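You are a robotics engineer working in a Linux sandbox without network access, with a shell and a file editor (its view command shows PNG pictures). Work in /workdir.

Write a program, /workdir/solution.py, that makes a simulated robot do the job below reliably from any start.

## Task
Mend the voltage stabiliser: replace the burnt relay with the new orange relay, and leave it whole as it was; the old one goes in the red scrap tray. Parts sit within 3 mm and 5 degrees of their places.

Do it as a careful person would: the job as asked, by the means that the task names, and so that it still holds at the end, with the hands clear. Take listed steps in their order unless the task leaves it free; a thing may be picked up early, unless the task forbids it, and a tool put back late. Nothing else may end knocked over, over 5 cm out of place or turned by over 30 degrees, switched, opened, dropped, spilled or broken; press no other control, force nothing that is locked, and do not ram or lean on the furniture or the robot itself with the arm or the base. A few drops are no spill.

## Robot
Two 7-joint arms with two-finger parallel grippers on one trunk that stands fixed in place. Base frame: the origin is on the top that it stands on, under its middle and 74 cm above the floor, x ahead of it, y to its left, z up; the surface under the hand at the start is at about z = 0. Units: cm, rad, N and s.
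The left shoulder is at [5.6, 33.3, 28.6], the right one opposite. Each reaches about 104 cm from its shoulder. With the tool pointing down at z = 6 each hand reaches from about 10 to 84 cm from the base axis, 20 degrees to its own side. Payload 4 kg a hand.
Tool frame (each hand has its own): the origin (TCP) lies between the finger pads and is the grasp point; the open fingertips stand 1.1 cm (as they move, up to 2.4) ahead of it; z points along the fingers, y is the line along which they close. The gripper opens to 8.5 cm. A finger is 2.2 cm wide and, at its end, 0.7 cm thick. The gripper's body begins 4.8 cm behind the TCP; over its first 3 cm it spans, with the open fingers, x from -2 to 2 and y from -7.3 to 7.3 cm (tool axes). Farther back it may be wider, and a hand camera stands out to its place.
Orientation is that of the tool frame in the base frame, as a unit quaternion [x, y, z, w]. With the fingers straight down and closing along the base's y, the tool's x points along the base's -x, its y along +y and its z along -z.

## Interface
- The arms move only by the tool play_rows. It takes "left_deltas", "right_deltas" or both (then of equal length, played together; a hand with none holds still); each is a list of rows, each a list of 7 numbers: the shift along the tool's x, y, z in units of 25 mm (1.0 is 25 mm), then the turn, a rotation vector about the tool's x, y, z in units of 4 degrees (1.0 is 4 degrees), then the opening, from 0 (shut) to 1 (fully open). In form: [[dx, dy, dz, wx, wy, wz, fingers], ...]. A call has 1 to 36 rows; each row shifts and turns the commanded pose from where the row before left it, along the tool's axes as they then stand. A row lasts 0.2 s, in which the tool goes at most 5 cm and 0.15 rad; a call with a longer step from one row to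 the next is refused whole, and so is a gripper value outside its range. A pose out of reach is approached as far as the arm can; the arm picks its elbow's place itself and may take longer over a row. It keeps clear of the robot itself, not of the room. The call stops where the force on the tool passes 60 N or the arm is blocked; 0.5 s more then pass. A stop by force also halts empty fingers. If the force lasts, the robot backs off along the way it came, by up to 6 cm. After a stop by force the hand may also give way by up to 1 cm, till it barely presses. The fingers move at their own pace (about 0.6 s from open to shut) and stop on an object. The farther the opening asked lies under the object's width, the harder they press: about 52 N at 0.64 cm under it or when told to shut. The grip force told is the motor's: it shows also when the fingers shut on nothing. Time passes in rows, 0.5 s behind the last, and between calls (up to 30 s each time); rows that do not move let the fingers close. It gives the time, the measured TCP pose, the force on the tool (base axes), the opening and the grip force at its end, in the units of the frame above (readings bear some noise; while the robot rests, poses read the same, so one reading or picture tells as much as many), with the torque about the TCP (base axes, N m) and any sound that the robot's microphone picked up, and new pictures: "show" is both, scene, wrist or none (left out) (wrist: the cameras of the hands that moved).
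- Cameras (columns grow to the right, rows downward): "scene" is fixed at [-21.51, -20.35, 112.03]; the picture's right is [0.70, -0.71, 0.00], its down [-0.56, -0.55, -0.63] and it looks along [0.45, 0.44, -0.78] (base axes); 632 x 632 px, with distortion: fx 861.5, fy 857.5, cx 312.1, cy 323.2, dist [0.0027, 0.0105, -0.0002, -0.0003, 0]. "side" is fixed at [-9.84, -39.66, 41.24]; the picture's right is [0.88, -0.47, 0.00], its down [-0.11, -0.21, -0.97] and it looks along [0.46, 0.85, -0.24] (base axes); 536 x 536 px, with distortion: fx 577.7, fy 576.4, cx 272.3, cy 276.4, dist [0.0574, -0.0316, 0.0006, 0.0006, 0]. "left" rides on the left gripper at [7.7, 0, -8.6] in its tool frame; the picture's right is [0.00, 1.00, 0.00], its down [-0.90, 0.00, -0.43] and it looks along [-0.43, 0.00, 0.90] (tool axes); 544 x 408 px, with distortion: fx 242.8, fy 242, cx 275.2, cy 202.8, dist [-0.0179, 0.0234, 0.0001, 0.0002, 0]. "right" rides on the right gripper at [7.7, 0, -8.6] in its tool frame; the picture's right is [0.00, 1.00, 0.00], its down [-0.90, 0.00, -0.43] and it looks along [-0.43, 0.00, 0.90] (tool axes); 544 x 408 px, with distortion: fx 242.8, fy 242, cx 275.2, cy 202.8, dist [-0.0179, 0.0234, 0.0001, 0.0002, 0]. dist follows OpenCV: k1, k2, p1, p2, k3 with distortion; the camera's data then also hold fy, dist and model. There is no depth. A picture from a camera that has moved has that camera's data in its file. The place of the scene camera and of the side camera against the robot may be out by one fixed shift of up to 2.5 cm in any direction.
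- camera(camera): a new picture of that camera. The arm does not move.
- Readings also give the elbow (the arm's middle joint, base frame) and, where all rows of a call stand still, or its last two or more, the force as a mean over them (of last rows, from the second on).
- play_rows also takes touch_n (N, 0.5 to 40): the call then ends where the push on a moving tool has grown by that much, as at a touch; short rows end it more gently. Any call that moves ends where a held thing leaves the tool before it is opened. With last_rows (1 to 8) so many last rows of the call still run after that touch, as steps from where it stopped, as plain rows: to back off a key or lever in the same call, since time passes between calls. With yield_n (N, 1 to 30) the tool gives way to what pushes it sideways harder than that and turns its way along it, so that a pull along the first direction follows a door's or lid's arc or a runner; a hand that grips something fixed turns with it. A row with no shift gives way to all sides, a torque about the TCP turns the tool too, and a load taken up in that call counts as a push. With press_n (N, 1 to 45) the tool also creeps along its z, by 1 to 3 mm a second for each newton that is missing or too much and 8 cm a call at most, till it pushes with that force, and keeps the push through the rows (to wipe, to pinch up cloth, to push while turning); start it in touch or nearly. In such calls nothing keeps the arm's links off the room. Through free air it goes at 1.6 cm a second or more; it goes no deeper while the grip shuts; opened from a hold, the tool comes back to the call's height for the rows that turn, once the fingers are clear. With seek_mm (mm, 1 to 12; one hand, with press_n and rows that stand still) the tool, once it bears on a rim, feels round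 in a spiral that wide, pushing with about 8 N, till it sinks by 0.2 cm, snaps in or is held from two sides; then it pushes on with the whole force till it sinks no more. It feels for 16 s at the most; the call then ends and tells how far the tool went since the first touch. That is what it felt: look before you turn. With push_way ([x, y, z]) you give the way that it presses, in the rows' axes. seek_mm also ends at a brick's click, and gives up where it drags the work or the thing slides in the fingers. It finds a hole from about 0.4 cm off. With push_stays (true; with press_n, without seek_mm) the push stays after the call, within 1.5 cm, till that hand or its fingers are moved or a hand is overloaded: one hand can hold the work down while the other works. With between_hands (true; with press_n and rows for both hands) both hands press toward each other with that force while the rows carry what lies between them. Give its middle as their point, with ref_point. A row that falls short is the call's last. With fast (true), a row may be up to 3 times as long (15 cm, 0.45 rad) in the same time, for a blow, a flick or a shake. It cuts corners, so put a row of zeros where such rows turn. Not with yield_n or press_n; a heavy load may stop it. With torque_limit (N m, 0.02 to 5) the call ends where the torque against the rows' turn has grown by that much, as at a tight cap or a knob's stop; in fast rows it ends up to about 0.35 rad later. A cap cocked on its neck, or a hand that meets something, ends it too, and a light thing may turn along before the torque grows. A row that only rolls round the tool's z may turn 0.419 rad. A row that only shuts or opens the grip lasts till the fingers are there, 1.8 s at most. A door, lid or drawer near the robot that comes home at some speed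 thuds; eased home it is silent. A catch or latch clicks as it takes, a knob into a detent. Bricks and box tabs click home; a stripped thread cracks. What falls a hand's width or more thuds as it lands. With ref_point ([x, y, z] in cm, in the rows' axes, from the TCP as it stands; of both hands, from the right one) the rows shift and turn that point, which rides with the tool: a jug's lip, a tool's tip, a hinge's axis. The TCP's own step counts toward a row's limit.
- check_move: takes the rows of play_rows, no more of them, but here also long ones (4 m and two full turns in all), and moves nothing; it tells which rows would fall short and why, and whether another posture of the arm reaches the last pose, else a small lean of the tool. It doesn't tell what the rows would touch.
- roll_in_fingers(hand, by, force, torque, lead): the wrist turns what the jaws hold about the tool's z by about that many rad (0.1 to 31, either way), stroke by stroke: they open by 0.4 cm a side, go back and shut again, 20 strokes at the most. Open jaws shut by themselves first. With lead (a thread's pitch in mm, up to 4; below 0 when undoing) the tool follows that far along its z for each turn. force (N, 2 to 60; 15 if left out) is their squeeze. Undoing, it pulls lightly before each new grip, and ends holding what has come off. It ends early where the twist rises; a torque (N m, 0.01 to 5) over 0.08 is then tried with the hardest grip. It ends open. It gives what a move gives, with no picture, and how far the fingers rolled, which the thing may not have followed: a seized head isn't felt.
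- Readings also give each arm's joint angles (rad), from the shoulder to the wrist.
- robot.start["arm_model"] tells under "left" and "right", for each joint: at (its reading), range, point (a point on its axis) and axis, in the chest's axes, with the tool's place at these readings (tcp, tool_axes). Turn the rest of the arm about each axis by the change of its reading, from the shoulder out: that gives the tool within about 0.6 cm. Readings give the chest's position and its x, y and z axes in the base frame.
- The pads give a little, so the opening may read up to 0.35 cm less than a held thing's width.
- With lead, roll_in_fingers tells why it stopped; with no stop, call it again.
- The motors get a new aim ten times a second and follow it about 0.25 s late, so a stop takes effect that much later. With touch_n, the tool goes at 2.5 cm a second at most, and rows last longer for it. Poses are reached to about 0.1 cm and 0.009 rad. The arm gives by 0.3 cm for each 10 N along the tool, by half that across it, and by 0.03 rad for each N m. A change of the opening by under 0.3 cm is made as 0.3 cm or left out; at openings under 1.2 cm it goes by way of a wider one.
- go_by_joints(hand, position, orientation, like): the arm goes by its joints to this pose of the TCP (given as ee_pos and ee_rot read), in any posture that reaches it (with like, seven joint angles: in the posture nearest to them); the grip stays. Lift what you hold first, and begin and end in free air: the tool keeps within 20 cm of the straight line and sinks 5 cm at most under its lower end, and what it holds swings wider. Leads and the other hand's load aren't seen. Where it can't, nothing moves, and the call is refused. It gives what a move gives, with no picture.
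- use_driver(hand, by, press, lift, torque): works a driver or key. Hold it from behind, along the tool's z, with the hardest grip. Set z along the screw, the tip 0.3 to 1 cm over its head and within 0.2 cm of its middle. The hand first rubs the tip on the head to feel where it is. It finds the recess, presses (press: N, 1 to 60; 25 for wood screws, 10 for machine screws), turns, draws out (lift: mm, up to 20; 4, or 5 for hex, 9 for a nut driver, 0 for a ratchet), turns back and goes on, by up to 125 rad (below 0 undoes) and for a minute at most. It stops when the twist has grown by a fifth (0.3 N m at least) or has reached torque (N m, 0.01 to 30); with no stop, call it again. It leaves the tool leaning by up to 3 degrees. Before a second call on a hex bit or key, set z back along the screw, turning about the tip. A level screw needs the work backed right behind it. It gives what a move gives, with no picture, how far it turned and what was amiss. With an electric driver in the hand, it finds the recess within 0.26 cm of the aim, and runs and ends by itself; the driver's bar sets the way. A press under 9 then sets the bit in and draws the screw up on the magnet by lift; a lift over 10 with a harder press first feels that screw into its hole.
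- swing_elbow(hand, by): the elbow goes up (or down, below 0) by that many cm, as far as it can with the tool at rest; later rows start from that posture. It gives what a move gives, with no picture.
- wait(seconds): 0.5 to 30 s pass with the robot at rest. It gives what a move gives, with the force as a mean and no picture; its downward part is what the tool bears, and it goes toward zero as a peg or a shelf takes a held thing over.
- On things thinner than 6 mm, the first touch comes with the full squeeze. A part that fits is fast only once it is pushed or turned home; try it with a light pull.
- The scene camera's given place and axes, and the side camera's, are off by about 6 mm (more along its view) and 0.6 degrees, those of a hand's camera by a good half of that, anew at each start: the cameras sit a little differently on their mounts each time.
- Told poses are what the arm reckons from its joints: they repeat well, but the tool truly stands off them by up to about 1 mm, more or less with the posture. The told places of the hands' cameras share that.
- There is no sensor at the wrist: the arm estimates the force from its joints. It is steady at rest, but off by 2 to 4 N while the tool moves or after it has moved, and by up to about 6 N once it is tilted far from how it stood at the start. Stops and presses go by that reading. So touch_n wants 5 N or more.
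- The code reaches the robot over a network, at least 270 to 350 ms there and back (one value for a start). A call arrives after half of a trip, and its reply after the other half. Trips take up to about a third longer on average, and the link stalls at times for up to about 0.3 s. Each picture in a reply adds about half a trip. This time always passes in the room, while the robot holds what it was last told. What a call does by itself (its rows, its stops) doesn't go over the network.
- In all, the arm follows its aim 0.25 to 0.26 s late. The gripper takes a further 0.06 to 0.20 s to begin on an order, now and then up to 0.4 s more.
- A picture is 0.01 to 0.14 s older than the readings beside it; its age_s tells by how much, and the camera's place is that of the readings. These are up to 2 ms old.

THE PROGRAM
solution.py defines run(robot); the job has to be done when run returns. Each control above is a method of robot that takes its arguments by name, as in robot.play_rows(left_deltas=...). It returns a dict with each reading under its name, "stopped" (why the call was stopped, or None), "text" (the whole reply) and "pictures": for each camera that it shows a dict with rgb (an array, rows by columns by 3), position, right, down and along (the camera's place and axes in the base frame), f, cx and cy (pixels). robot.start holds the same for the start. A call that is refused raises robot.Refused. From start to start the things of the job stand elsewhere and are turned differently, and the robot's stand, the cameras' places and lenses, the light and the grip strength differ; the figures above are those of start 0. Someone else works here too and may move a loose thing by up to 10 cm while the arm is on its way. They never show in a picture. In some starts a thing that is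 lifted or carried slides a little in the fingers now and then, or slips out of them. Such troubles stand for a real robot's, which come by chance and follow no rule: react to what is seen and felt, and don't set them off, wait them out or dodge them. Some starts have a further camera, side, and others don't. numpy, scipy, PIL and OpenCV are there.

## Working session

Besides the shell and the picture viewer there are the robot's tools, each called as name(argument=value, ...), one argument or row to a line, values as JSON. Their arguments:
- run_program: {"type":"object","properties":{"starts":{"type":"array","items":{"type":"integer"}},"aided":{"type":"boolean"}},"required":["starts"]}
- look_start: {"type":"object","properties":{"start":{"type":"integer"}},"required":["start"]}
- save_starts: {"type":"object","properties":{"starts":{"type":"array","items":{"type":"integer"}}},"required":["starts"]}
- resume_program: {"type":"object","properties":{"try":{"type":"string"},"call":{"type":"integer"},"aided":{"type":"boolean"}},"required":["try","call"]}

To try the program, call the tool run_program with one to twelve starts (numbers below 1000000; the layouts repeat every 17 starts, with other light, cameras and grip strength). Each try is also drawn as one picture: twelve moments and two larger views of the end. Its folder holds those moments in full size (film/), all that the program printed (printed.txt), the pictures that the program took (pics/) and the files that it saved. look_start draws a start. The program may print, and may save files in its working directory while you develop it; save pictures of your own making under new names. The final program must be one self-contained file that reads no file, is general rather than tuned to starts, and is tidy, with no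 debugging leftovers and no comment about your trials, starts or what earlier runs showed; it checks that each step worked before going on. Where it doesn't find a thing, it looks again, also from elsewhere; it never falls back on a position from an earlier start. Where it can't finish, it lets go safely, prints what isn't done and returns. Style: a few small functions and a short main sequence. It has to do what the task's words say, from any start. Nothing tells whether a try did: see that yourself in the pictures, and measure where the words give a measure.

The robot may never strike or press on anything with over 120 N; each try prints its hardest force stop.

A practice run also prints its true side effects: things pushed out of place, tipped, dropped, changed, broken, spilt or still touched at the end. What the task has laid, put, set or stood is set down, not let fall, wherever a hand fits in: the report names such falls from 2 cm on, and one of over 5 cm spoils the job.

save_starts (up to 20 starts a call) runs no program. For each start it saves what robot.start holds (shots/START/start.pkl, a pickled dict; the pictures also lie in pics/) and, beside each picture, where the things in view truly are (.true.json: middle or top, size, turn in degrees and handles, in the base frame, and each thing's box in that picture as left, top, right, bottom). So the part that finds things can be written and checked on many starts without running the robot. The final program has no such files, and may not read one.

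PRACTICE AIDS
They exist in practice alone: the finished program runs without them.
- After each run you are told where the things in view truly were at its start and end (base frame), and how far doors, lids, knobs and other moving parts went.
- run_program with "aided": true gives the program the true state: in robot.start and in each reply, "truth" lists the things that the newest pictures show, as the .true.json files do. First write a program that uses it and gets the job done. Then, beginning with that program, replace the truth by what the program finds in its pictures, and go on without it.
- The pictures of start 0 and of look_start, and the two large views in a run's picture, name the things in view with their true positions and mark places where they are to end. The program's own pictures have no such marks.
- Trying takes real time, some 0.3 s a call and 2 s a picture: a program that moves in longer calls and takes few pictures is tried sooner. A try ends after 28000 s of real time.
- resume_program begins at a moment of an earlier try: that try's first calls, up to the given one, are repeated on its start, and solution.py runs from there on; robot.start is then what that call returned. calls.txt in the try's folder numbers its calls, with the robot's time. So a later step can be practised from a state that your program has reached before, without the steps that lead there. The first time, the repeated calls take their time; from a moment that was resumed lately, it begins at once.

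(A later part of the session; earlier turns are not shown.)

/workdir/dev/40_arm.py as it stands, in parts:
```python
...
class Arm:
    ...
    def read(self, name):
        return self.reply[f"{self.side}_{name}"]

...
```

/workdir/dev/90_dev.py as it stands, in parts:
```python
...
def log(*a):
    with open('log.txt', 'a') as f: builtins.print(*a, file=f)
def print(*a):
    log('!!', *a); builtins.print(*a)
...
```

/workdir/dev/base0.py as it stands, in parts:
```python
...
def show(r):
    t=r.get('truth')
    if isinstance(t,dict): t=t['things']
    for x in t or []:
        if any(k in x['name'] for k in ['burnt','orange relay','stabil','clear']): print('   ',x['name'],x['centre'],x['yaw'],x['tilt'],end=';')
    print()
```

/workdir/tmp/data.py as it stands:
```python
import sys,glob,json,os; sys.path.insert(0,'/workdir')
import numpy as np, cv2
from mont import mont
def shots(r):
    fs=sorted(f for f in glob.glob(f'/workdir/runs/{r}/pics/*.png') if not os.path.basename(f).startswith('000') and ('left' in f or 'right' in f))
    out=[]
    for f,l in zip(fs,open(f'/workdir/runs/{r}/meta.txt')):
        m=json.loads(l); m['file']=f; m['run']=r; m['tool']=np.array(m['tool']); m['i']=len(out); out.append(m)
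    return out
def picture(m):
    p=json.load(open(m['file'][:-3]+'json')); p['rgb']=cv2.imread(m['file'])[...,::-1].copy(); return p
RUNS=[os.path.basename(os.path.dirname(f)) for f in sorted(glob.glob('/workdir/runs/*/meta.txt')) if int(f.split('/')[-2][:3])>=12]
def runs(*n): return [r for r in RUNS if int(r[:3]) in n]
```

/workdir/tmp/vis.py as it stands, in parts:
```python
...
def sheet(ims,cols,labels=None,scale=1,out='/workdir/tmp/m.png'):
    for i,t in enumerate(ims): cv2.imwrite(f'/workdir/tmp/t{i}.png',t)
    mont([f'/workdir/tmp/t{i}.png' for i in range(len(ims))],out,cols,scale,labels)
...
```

```bash
cd /workdir && cat > tmp/lg.py <<'E'
import sys,re
# compact log: lg.py run step-substring [max lines]
L=open(f'/workdir/runs/{sys.argv[1]}/log.txt').read().splitlines(); on=False; n=0; g=0
for l in L:
    if l.startswith('=='): on=sys.argv[2] in l
    g=g+1 if 'guess' in l else 0
    if on and g<=2:
        l=re.sub(r'(burnt relay|new relay|cover) (?=-?\d)','',l); l=re.sub(r'(?<=[\[ ])(-?\d+\.\d)\d(?=[^\[]*\])',r'\1',l); print(re.sub(r' +',' ',l).replace('[ ','[').replace(' ]',']')); n+=1
        if n>int((sys.argv[3:]or[60])[0]): break
E
python tmp/lg.py 027_start34 scrap 45;  python tmp/lg.py 027_start23 scrap 40
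```

```text
== scrap burnt relay t 310.1 cpu 59
 grip? 14.2 [21.8 -0.5 10.6 -0.9 -0.0] [28.2 40.1 4.1] [23.3 0.3 4.1 -0.8 -0.0]
check #31 stabiliser 0.96 [24.1 20.8 0.] err [0.0 0.0 0.] yaw -179.4 tilt 0/0
confirm #32 stabiliser 0.42 [24.1 20.8 0.] err [0.0 0.0 0.] yaw -179.4 tilt 0/0
DROP burnt relay
!! Trouble: the burnt relay has left the fingers.
 guess #35 0.53 [30.6 27.7 3.0] err [1.8 -10.8 0.0] yaw -27.7 tilt 17/0
 guess #35 0.5 [24.9 28.8 10.0] err [-4.1 -9.8 7.4] yaw -56.2 tilt 91/0
inspect #37 0.43 [30.5 27.5 1.7] err [1.8 -11.1 -0.4] yaw -5.9 tilt 180/0
inspect #39 0.33 [25.2 28.5 10.4] err [-3.3 -10.3 7.4] yaw -64.9 tilt 21/0
inspect #41 0.4 [30.6 23.8 2.6] err [1.9 -14.8 -0.4] yaw -10.3 tilt 0/0
 grip? 67.2 [25.2 -0.2 2.8 -0.4 -0.0] [28.2 40.1 3.2] [23.3 0.3 3.2 -0.3 -0.0]
check #42 0.37 [31.1 27.0 1.7] err [2.4 -11.6 -0.4] yaw -27.5 tilt 180/0
!! Trouble: the burnt relay did not go between the fingers.
 guess #45 0.39 [30.7 18.1 0.3] err [1.7 -20.2 -2.3] yaw -103.0 tilt 88/0
 guess #45 0.37 [31.0 25.8 2.2] err [2.3 -12.7 -0.7] yaw -18.5 tilt 14/0
inspect #47 0.34 [30.2 15.6 0.4] err [1.9 -23.0 -2.1] yaw -55.8 tilt 92/0
inspect #49 0.42 [30.6 25.3 2.6] err [1.9 -13.4 -0.4] yaw -21.2 tilt 0/0
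inspect #51 0.37 [29.9 23.3 1.2] err [1.6 -15.3 -1.4] yaw 123.2 tilt 90/0
!! Trouble: the burnt relay was not found.
 guess #55 0.49 [24.2 43.6 2.6] err [-4.4 4.9 -0.4] yaw -150.2 tilt 0/0
 guess #55 0.47 [26.6 8.9 1.2] err [-2.0 -29.3 -1.4] yaw -156.7 tilt 90/0
inspect #57 0.55 [23.8 43.2 1.7] err [-4.8 4.5 -0.4] yaw -58.9 tilt 180/0
inspect #59 0.56 [26.5 8.8 1.2] err [-2.5 -29.8 -1.4] yaw -58.6 tilt 90/0
inspect #61 0.39 [30.2 25.3 1.7] err [1.5 -13.4 -0.4] yaw -19.3 tilt 180/0
 grip? 93.4 [32.0 -0.8 2.8 0.8 -0.3] [28.5 40.1 3.2] [23.6 0.3 3.2 -0.3 -0.3]
check #62 0.32 [25.6 8.5 1.2] err [-3.5 -30.1 -1.4] yaw -59.5 tilt 90/0
!! Trouble: the burnt relay is not where it was.
 guess #65 0.62 [24.6 12.8 9.9] err [-4.0 -25.3 7.4] yaw -147.1 tilt 94/0
 guess #65 0.52 [24.8 14.4 7.4] err [-3.8 -24.2 4.4] yaw -57.4 tilt 2/0
inspect #67 0.33 [24.6 12.8 9.9] err [-4.0 -25.8 6.9] yaw -57.0 tilt 6/0
inspect #69 0.49 [25.4 14.7 6.8] err [-3.2 -24.0 4.6] yaw -146.2 tilt 173/0
inspect #71 0.23 [30.6 13.7 0.1] err [1.9 -24.9 -2.9] yaw -56.2 tilt 3/0
 grip? 46.5 [27.1 -0.7 7.7 -0.7 -0.6] [28.6 40.1 3.1] [23.7 0.3 3.1 -0.3 -0.4]
check #72 0.45 [25.5 15.2 6.8] err [-3.1 -23.5 4.6] yaw -143.6 tilt 173/0
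!! Trouble: the burnt relay did not go between the fingers.
 guess #75 0.46 [31.1 25.6 2.4] err [2.5 -12.9 -0.6] yaw -22.0 tilt 17/0
 guess #75 0.45 [23.8 22.8 10.4] err [-5.2 -15.9 7.8] yaw -54.8 tilt 92/0
inspect #77 0.35 [30.7 26.8 2.6] err [2.0 -11.8 -0.4] yaw -25.0 tilt 0/0
inspect #79 0.29 [24.1 23.1 9.9] err [-4.9 -15.5 7.4] yaw -55.8 tilt 101/0
inspect #81 0.26 [30.4 22.2 1.2] err [1.7 -16.0 -1.4] yaw -145.9 tilt 90/0
!! Trouble: the burnt relay was not found.
 guess #85 0.48 [31.1 23.8 2.6] err [2.4 -14.8 -0.4] yaw -19.2 tilt 0/0
 guess #85 0.43 [31.0 26.3 1.2] err [2.0 -12.0 -1.4] yaw -112.8 tilt 90/0
inspect #87 0.43 [30.7 21.8 2.6] err [2.0 -16.8 -0.4] yaw -10.2 tilt 0/0
inspect #89 0.43 [30.5 25.7 2.6] err [1.8 -12.9 -0.4] yaw -15.5 tilt 0/0
== scrap burnt relay t 342.6 cpu 64
 grip? 14.6 [23.5 -0.9 10.6 -0.6 -0.2] [23.5 35.0 4.1] [17.6 0.1 4.1 -0.1 -0.2]
check #34 stabiliser 0.9 [19.9 14.3 0.] err [-0.0 0.0 0.] yaw -179.8 tilt 0/0
confirm #35 stabiliser 0.38 [19.9 14.3 0.] err [-0.0 0.0 0.] yaw -179.8 tilt 0/0
DROP burnt relay
!! Trouble: the burnt relay has left the fingers.
 guess #38 0.59 [22.1 23.9 12.7] err [-4.4 -2.1 11.4] yaw 28.8 tilt 82/90
 guess #38 0.46 [27.4 24.9 1.3] err [1.0 -1.5 0.1] yaw 86.7 tilt 90/90
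inspect #40 0.24 [23.6 23.7 13.9] err [-2.3 -2.3 12.3] yaw -12.5 tilt 28/90
inspect #42 0.47 [27.5 24.9 1.2] err [1.1 -1.5 0.] yaw 89.7 tilt 90/90
inspect #44 0.39 [26.0 19.4 1.2] err [0.3 -6.6 0.] yaw -152.5 tilt 90/90
 grip? 70.0 [23.0 -0.3 2.8 1.4 -0.2] [23.5 35.0 3.2] [17.6 0.1 3.2 -0.1 -0.2]
check #45 0.53 [27.2 25.0 1.2] err [0.8 -1.4 0.] yaw 88.0 tilt 90/90
!! Trouble: the burnt relay did not go between the fingers.
 guess #48 0.5 [27.5 24.9 1.2] err [1.5 -0.8 -0.0] yaw -96.3 tilt 84/90
 guess #48 0.47 [27.2 21.1 3.1] err [1.0 -4.9 1.5] yaw 79.4 tilt 4/90
inspect #50 0.47 [27.6 25.0 1.7] err [1.4 -1.0 0.9] yaw 33.1 tilt 180/90
inspect #52 0.35 [26.9 19.4 1.7] err [0.7 -6.6 0.9] yaw 77.7 tilt 180/90
inspect #54 0.27 [25.9 11.8 1.4] err [0.1 -14.3 0.2] yaw -153.3 tilt 90/90
 grip? 54.5 [23.3 -0.3 2.8 0.4 -0.2] [23.5 35.0 3.2] [17.6 0.1 3.2 -0.1 -0.2]
check #55 0.57 [27.1 25.8 1.7] err [0.9 -0.2 0.9] yaw 76.4 tilt 180/90
!! Trouble: the burnt relay is turned.
 grip? 68.4 [22.4 -0.3 2.8 -2. 0.2] [23.5 35.1 3.2] [17.6 0.1 3.2 -2.7 0.2]
check #56 0.41 [26.5 26.0 1.7] err [0.3 -0.0 0.9] yaw 68.8 tilt 180/90
confirm #57 0.19 [26.5 26.0 1.7] err [0.1 0.0 0.6] yaw 66.8 tilt 180/77
!! Trouble: the burnt relay is not properly between the fingers.
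 guess #60 0.54 [27.4 24.9 0.9] err [1.4 -0.7 -0.3] yaw -102.0 tilt 80/90
 guess #60 0.49 [27.2 21.0 2.0] err [0.8 -4.9 0.4] yaw 65.9 tilt 12/90
inspect #62 0.47 [27.6 25.0 1.7] err [1.3 -0.9 0.9] yaw -18.9 tilt 180/90
inspect #64 0.37 [28.1 19.0 1.2] err [1.8 -6.5 0.] yaw -62.6 tilt 90/90
inspect #66 0.35 [25.9 17.4 1.7] err [0.1 -8.6 0.6] yaw -156.0 tilt 101/90
 grip? 78.2 [23.2 -0.3 2.8 1.0 -0.2] [23.5 35.0 3.2] [17.6 0.1 3.2 -0.1 -0.2]
check #67 0.44 [27.6 25.1 1.7] err [1.3 -0.8 0.9] yaw -7.4 tilt 180/90
!! Trouble: the burnt relay did not go between the fingers.
 guess #70 0.48 [26.8 19.8 1.3] err [0.5 -6.2 -0.2] yaw -6.9 tilt 3/90
 guess #70 0.41 [27.0 16.4 1.6] err [0.5 -9.3 0.5] yaw -23.8 tilt 93/90
inspect #72 0.34 [28.3 19.1 1.2] err [2.0 -6.5 0.] yaw -62.1 tilt 90/90
inspect #74 0.31 [26.0 16.5 2.0] err [0.1 -9.5 0.9] yaw -155.2 tilt 100/90
inspect #76 0.35 [25.9 9.3 2.4] err [0.1 -16.7 1.2] yaw -153.4 tilt 94/90
!! Trouble: the burnt relay was not found.
 guess #80 0.55 [26.6 25.6 1.2] err [-0.0 -0.2 0.] yaw 0.7 tilt 90/90
```

```bash
cd /workdir/tmp && cat > show.py <<'E'
from vis import *
# show.py run:i,i,i ...
ims=[];lab=[]
for a in sys.argv[1:]:
    r,I=a.split(':'); S=shots(r)
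    for i in I.split(','): ims.append(cv2.imread(S[int(i)]['file'])); lab.append(r[-2:]+'#'+i)
sheet(ims,3,lab)
E
python show.py 027_start34:33,34,35 027_start23:37,41,42; cd ..; python tmp/lg.py 027_start38 scrap 42
```

```text
== scrap burnt relay t 544.4 cpu 129
 grip? 14.0 [18.0 -0.7 10.6 -0.8 -0.2] [35.4 25.1 4.1] [30.5 -0.2 4.1 -1.3 -0.2]
check #55 stabiliser 0.9 [18.9 20.6 0.] err [-0.0 0.0 0.] yaw -179.9 tilt 0/0
confirm #56 stabiliser 0.37 [18.9 20.6 0.] err [-0.0 0.0 0.] yaw -179.9 tilt 0/0
DROP burnt relay
!! Trouble: the burnt relay has left the fingers.
 guess #59 0.43 [22.2 25.4 10.2] err [-10.7 0.1 8.5] yaw 20.8 tilt 79/90
 guess #59 0.42 [25.1 13.1 1.3] err [-7.7 -12.5 -0.2] yaw 71.9 tilt 90/90
inspect #61 0.14 [21.9 27.5 10.6] err [-10.6 2.1 8.6] yaw 22.1 tilt 10/90
inspect #63 0.21 [24.5 14.5 2.4] err [-7.6 -10.7 0.7] yaw -158.7 tilt 79/90
inspect #65 0.38 [26.5 25.5 1.7] err [-6.0 0.2 0.5] yaw 163.7 tilt 180/90
!! Trouble: the burnt relay was not found.
 guess #69 0.5 [32.1 25.0 1.2] err [-0.6 -0.5 -0.4] yaw 79.1 tilt 90/90
 guess #69 0.49 [21.0 48.4 2.6] err [-11.5 23.1 0.5] yaw -58.3 tilt 0/90
inspect #71 0.39 [32.5 25.9 1.2] err [-0.4 0.7 -0.4] yaw 13.0 tilt 90/90
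inspect #73 0.58 [20.7 48.3 1.7] err [-11.8 23.0 0.5] yaw -49.4 tilt 180/90
 grip? 40.3 [20.7 0.7 2.5 1.0 0.9] [35.5 26.3 2.5] [30.2 -0.2 2.5 1.7 -0.6]
check #74 0.5 [20.5 48.8 1.7] err [-12.0 23.5 0.5] yaw -49.8 tilt 180/90
!! Trouble: the burnt relay did not go between the fingers.
 guess #77 0.67 [24.3 49.6 3.1] err [-8.2 24.4 1.1] yaw -49.9 tilt 5/90
 guess #77 0.62 [21.2 48.8 3.3] err [-11.7 23.4 1.5] yaw 40.6 tilt 73/90
inspect #79 0.44 [24.7 49.4 1.7] err [-7.8 24.1 0.5] yaw -138.6 tilt 180/90
inspect #81 0.59 [20.7 48.3 1.7] err [-11.8 23.0 0.5] yaw 129.6 tilt 180/90
 grip? 43.4 [20.8 0.7 2.5 1.0 0.9] [35.5 26.3 2.5] [30.2 -0.2 2.5 1.7 -0.6]
check #82 0.55 [20.4 48.9 1.7] err [-12.1 23.6 0.5] yaw 130.8 tilt 180/90
!! Trouble: the burnt relay did not go between the fingers.
 guess #85 0.67 [24.3 49.8 3.1] err [-8.2 24.5 1.0] yaw -50.2 tilt 6/90
 guess #85 0.61 [20.8 48.8 3.0] err [-11.7 23.5 1.0] yaw -50.0 tilt 4/90
inspect #87 0.46 [24.4 49.6 1.7] err [-8.1 24.3 0.5] yaw -48.3 tilt 180/90
inspect #89 0.59 [20.7 48.5 1.7] err [-11.9 23.2 0.5] yaw -49.4 tilt 180/90
 grip? 41.9 [20.9 0.7 2.5 1.0 0.9] [35.5 26.3 2.5] [30.2 -0.2 2.5 1.7 -0.6]
check #90 0.54 [20.4 48.9 1.7] err [-12.1 23.6 0.5] yaw -48.6 tilt 180/90
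!! Trouble: the burnt relay did not go between the fingers.
 guess #93 0.67 [24.2 49.8 3.2] err [-8.2 24.6 1.2] yaw -50.8 tilt 6/90
 guess #93 0.62 [21.0 48.9 2.7] err [-11.4 23.6 0.7] yaw -47.8 tilt 12/90
inspect #95 0.45 [24.4 49.7 1.7] err [-8.2 24.4 0.5] yaw -48.9 tilt 180/90
inspect #97 0.6 [20.7 48.5 1.7] err [-11.9 23.2 0.5] yaw -50.0 tilt 180/90
 grip? 44.1 [20.9 0.7 2.4 1.0 1.0] [35.5 26.2 2.5] [30.2 -0.2 2.5 1.7 -0.5]
check #98 0.49 [20.4 49.3 1.7] err [-12.1 24. 0.5] yaw -54.7 tilt 180/90
!! Trouble: the burnt relay did not go between the fingers.
!! Trouble: the left hand finds no way to its place.
 guess #101 0.57 [23.8 50.2 3.7] err [-9.1 24.9 2.0] yaw 33.9 tilt 79/90
 guess #101 0.49 [20.9 49.5 3.2] err [-11.6 24.3 1.1] yaw -50.6 tilt 5/90
```

View /workdir/tmp/m.png

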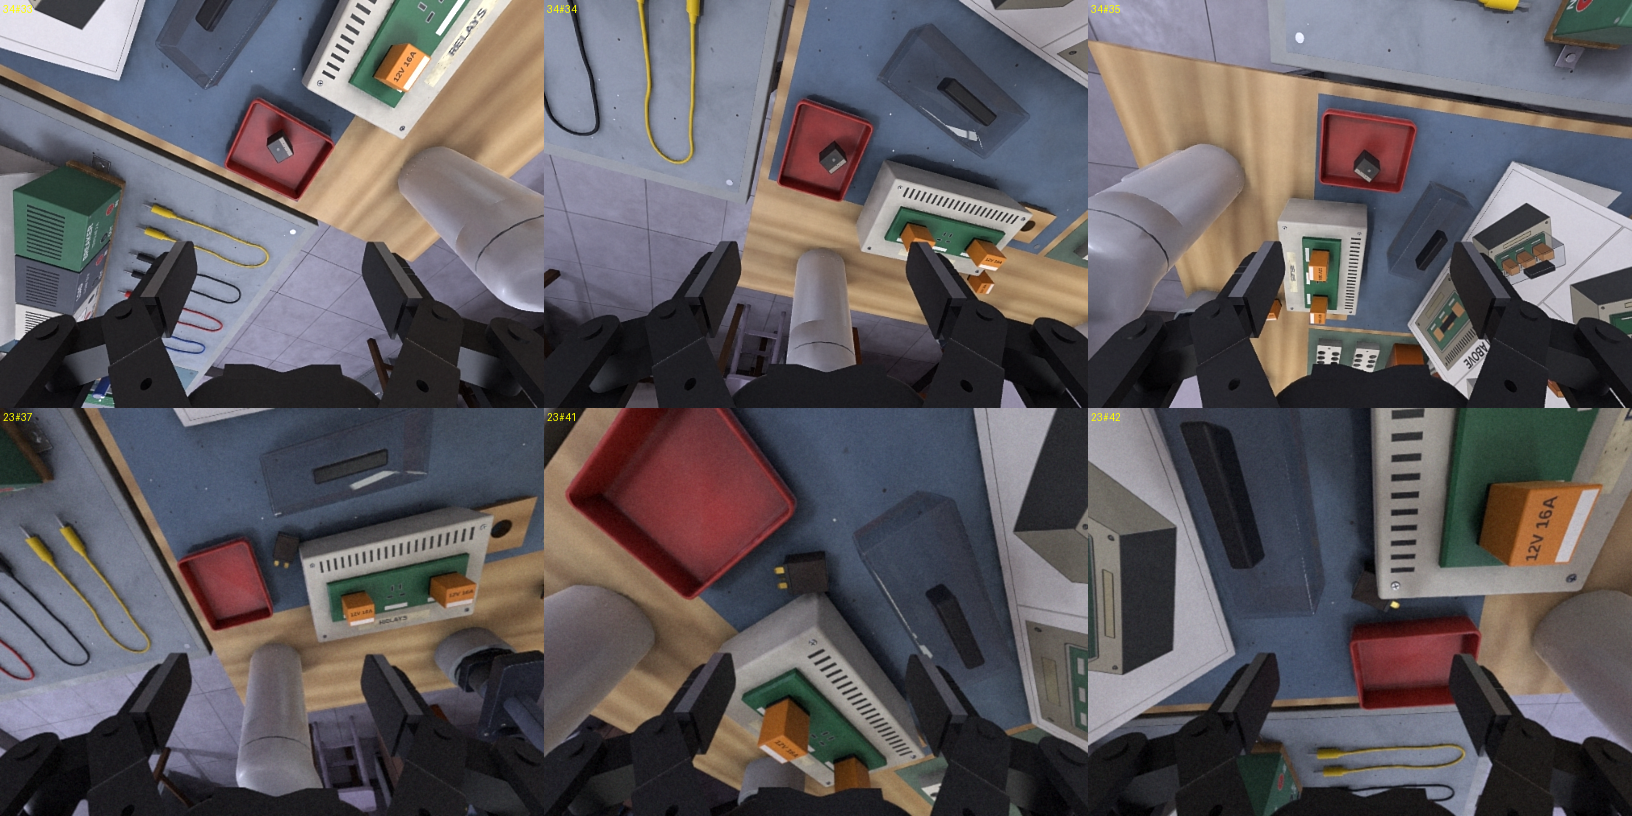

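```bash
cd /workdir; python tmp/lg.py 027_start36 'table cover' 18; python tmp/lg.py 027_start38 'table cover' 26;  python tmp/lg.py 027_start34 'new relay' 70 | grep -v guess
```

```text
== stand_on_table cover t 232.4 cpu 56
 grip? 5.7 [20.2 -0.6 15.2 -1.0 0.] [14. -8. 8.2] [41.7 -1.3 8.2 -0.1 0.]
check #23 stabiliser 0.9 [21.7 20.2 0.] err [-0.0 0.0 0.] yaw 179.6 tilt 0/0
confirm #24 stabiliser 0.43 [21.7 20.2 0.] err [-0.0 0.0 0.] yaw 179.6 tilt 0/0
DROP cover
!! Trouble: the cover has left the fingers.
 guess #27 0.53 [3.9 -10.5 3.5] err [-1.7 -4.3 0.1] yaw -0.1 tilt 88/138
 guess #27 0.37 [7.0 -7.0 3.1] err [-3.4 1.4 -0.3] yaw 177.3 tilt 84/138
inspect #29 0.19 [5.8 -8.5 6.5] err [-2.2 -1.2 0.6] yaw -104.8 tilt 0/138
inspect #31 0.26 [7.7 -7.3 3.1] err [-2.8 1.0 -0.1] yaw -178.4 tilt 90/138
inspect #33 0.29 [12.8 11.9 11.0] err [7.4 19.0 8.4] yaw 20.7 tilt 103/138
!! Trouble: the cover was not found.
 guess #37 0.59 [28.5 18.6 6.5] err [20.4 25.9 0.6] yaw -163.2 tilt 0/138
 guess #37 0.57 [28.9 22.0 6.5] err [20.8 29.3 0.6] yaw 17.9 tilt 0/138
inspect #39 0.36 [29.2 21.0 3.1] err [23.8 28.1 -0.1] yaw 18.3 tilt 90/138
inspect #41 0.32 [26.8 20.6 6.3] err [21.4 27.7 3.0] yaw 18.5 tilt 89/138
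inspect #43 0.42 [14.2 16.9 6.5] err [6.1 24.2 0.6] yaw -162.7 tilt 0/138
!! Trouble: the cover was not found.
 guess #47 0.46 [46.3 13.9 3.1] err [40.8 20.8 -0.1] yaw 14.8 tilt 90/138
== stand_on_table cover t 238.2 cpu 59
 grip? 5.8 [17.9 -0.7 15.3 2.2 0.0] [33.8 40. 8.3] [28.7 0.2 8.3 -0.2 0.0]
check #23 stabiliser 0.91 [18.8 20.6 0.] err [-0.1 0.0 0.] yaw -180.0 tilt 0/0
confirm #24 stabiliser 0.46 [18.8 20.6 0.] err [-0.1 0.0 0.] yaw -180.0 tilt 0/0
DROP cover
!! Trouble: the cover has left the fingers.
 guess #27 0.61 [37.7 32.1 5.9] err [14.4 -21.6 2.8] yaw -43.9 tilt 91/90
 guess #27 0.61 [22.9 48.7 3.4] err [0.0 -0.0 0.3] yaw 179.0 tilt 88/90
inspect #29 0.3 [35.6 29.9 3.1] err [12.6 -23.9 0.] yaw -37.9 tilt 90/90
inspect #31 0.62 [22.7 48.7 3.1] err [-0.0 -0.0 0.] yaw 178.9 tilt 90/90
inspect #33 0.41 [30.6 27.0 2.4] err [8.2 -24.4 -3.3] yaw -135.8 tilt 6/90
!! Trouble: the cover was not found.
 guess #37 0.51 [-0.0 3. 6.5] err [-22.1 -48.4 0.7] yaw 163.7 tilt 0/90
 guess #37 0.51 [22.8 48.8 3.1] err [-0.0 0.0 0.] yaw 179.1 tilt 90/90
inspect #39 0.34 [1.4 3.0 6.5] err [-20.6 -48.3 0.7] yaw -19.4 tilt 0/90
inspect #41 0.63 [22.7 48.8 3.1] err [-0.1 0.0 0.] yaw 178.9 tilt 90/90
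inspect #43 0.35 [41.0 23.8 6.5] err [18.9 -27.5 0.7] yaw -138.4 tilt 0/90
!! Trouble: the cover was not found.
 guess #47 0.44 [38.9 29.8 3.1] err [15.4 -23.9 0.] yaw -48.3 tilt 90/90
 guess #47 0.41 [48.5 20.5 3.1] err [29.0 -30.3 0.] yaw 83.2 tilt 90/90
inspect #49 0.26 [38.0 29.3 2.3] err [16.2 -21.7 -3.4] yaw -47.2 tilt 10/90
inspect #51 0.26 [49.4 22.0 6.5] err [27.3 -29.3 0.7] yaw -97.9 tilt 0/90
inspect #53 0.68 [50.2 32.7 6.5] err [28.1 -18.6 0.7] yaw -107.3 tilt 0/90
== stand_on_table new relay t 93.7 cpu 30
 grip? 28.4 [37.5 -0.5 2.8 0.4 0.1] [39.8 5.8 2.8] [43.3 -0.6 2.8 1.4 0.1]
check #10 0.92 [38.5 14.0 1.2] err [-0.0 -0. 0.] yaw -0.1 tilt 90/90
confirm #11 0.72 [38.5 14.0 1.2] err [-0.0 -0. 0.] yaw -0.1 tilt 90/90
DROP new relay
!! Trouble: the new relay has left the fingers.
inspect #16 0.82 [39.0 10.5 1.2] err [0.0 -0.0 0.] yaw 0.4 tilt 90/90
 grip? 27.6 [39.7 -0.6 2.8 0.4 0.1] [39.8 5.8 2.8] [43.3 -0.6 2.8 1.4 0.1]
check #17 0.93 [38.9 10.5 1.2] err [0. -0.0 0.] yaw 0.3 tilt 90/90
confirm #18 0.83 [38.9 10.5 1.2] err [0. -0.0 0.] yaw 0.3 tilt 90/90
!! Trouble: the new relay has left the fingers.
inspect #23 0.71 [41.0 8.8 1.2] err [0.0 -0.0 0.] yaw 0.3 tilt 90/90
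 grip? 23.1 [42.0 -0.6 2.8 1.0 0.7] [14.4 2.4 3.5] [31.6 -1.3 3.5 -0.0 -0.8]
check #24 0.94 [40.9 8.7 1.2] err [-0.0 -0.0 0.] yaw -0.2 tilt 90/90
confirm #25 0.9 [40.9 8.7 1.2] err [-0.0 -0.0 0.] yaw -0.2 tilt 90/90
 set [-0.0 -0.0 0.2]
check #26 0.82 [13.9 4.2 2.6] err [0.0 0.1 -0.0] yaw 0.6 tilt 0/0
== fit new relay t 1061.8 cpu 201
 grip? 8.5 [29.8 -1.3 3.7 1.5 -0.0] [24.1 20.7 10.6] [21.8 -0.5 10.6 -0.9 -0.0]
check #123 0.68 [13.8 4.0 2.6] err [-0.0 -0.0 -0.0] yaw 0.5 tilt 0/0
confirm #124 0.5 [13.8 4.0 2.6] err [-0.0 -0.0 -0.0] yaw 0.5 tilt 0/0
!! Trouble: the new relay has left the fingers.
inspect #129 0.6 [16.2 5.8 2.6] err [0.0 -0.0 -0.0] yaw 0.5 tilt 0/0
 grip? 13.4 [29. -1.2 3.7 1.2 -0.0] [24.1 20.7 10.6] [21.8 -0.5 10.6 -0.9 -0.0]
check #130 0.68 [16.1 5.9 2.6] err [-0.0 0. -0.0] yaw 0.7 tilt 0/0
confirm #131 0.08 [16.1 5.9 2.6] err [2.6 -5.9 0.7] yaw 149.7 tilt 0/90
!! Trouble: the new relay has moved.
inspect #136 0.54 [13.0 11.5 1.2] err [-0.1 0.0 -0.2] yaw 98.8 tilt 90/90
 grip? 31.9 [22.6 -1.2 2.8 1.9 0.1] [39.8 5.8 2.8] [43.3 -0.6 2.8 1.4 0.1]
check #137 0.79 [12.9 11.5 1.2] err [-0.2 -0.0 -0.2] yaw 87.5 tilt 90/90
confirm #138 0.68 [12.9 11.5 1.2] err [-0.2 -0.0 -0.2] yaw 87.5 tilt 90/90
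 set [-0.0 0.0 0.0]
check #139 0.85 [39.8 6.0 1.2] err [-0.2 -0.1 -0.2] yaw 87.2 tilt 90/90
 grip? 8.9 [43.1 -0.6 2.8 -1.7 -0.7] [37.2 2.6 3.5] [43.5 -0.7 3.5 1.8 0.8]
check #140 0.56 [40.5 6.7 1.2] err [0.4 0.5 -0.2] yaw 92.9 tilt 90/90
confirm #141 0.19 [40.5 6.7 1.2] err [0.4 0.5 -0.2] yaw 92.9 tilt 90/90
!! Trouble: the new relay has left the fingers.
inspect #146 0.6 [43.5 14.2 1.2] err [-0.0 0.0 -0.2] yaw 88.4 tilt 90/90
 grip? 29.3 [41.3 -0.4 2.8 0.9 0.7] [38.8 4.8 3.5] [43.2 -0.7 3.5 -1.6 -0.8]
check #147 0.82 [43.6 14.0 1.2] err [0.0 -0.1 -0.2] yaw 91.0 tilt 90/90
confirm #148 0.65 [43.6 14.0 1.2] err [0.0 -0.1 -0.2] yaw 91.0 tilt 90/90
 set [-0.0 -0.0 0.1]
check #149 0.67 [40.1 6.1 2.6] err [0.1 -0. -0.0] yaw 0.7 tilt 0/0
 grip? 8.6 [43.4 -0.6 3.7 -1.6 -0.0] [24.1 20.7 10.6] [21.8 -0.5 10.6 -0.9 -0.0]
check #150 0.8 [40.0 6.0 2.6] err [0.0 -0.0 -0.0] yaw 0.0 tilt 0/0
confirm #151 0.51 [40.0 6.0 2.6] err [0.0 -0.0 -0.0] yaw 0.0 tilt 0/0
 held #152 0 [24.1 20.8 15.4] err [0.0 0.0 -0.0] yaw 0.3 tilt 0/1
check #152 stabiliser 0.66 [24.1 20.8 0.] err [0.0 0.0 0.] yaw -179.3 tilt 0/0
 held #153 0 [24.1 20.9 11.6] err [-0. 0.0 -0.0] yaw -0.2 tilt 1/0
confirm #153 stabiliser 0.48 [24.1 20.8 0.] err [0.0 0.0 0.] yaw -179.3 tilt 0/0
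 touch [-0.0 -0.0 0.6] ['']
 pressed [0.0 -0.0 -0.0] ['', 'snap']
 eased [0.0 -0.0 -0.0] [-1.4, 2.4, 3.8]
```

```bash
cd /workdir; grep -n "left the\|leaves\|no longer\|slip" runs/027_start34/joints.txt | cut -c1-250; grep -c thud runs/027_start34/joints.txt; grep -h "stopped" runs/027_*/joints.txt | sed 's/.*stopped in row [0-9]*//' | sed 's/[0-9.]\+/N/g' | sort | uniq -c; cd tmp; python show.py 027_start36:25,26,27 027_start38:30,31,32
```

```text
18:122.6 12 [41.17 -0.62  8.79  1.06  0.18] [ 0.94  0.53  0.28  2.02  0.04  0.53 -1.19]  left the tool
33:184.6 19 [43.15 -0.67  8.71  1.4   0.17] [ 1.17  0.62  0.55  1.91 -0.22  0.67 -1.27]  stopped in row 9 (left hand): the held thing left the tool; the commanded pose is now the measured one
73:330.5 33 [23.46  0.31 10.11 -0.84 -0.09] [ 0.06  0.28  0.36  2.41 -0.06  0.53  0.87]  left the tool
209:1081.6 125 [28.05 -1.13 16.11  0.98 -0.09] [ 0.59  0.23 -0.54  2.18  0.06  0.8  -1.01] thud stopped in row 6 (left hand): the held thing left the tool; the commanded pose is now the measured one
248:1245.5 142 [43.32 -0.67  8.8  -1.63 -0.7 ] [ 0.93  0.8  -0.28  1.78  0.93  1.17  0.5 ]  stopped in row 1 (left hand): the held thing left the tool; the commanded pose is now the measured one
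288:1387.8 156 [34.38 -0.15 10.37  1.46 -0.  ] [ 0.39  0.41  0.32  2.15 -0.22  0.61 -1.23]  stopped in row 9 (left hand): the held thing left the tool; the commanded pose is now the measured one
307:1463.1 165 [21.83 -0.59 14.79 -0.94  0.  ] [ 0.04  0.09 -0.57  2.4   0.08  0.66  0.86]  left the tool
1
     29  (left hand): the force on the tool changed by as much as was asked; the commanded pose now lies on the row's line, as far along as the tool got
      4  (left hand): the held thing left the tool; the commanded pose is now the measured one
```

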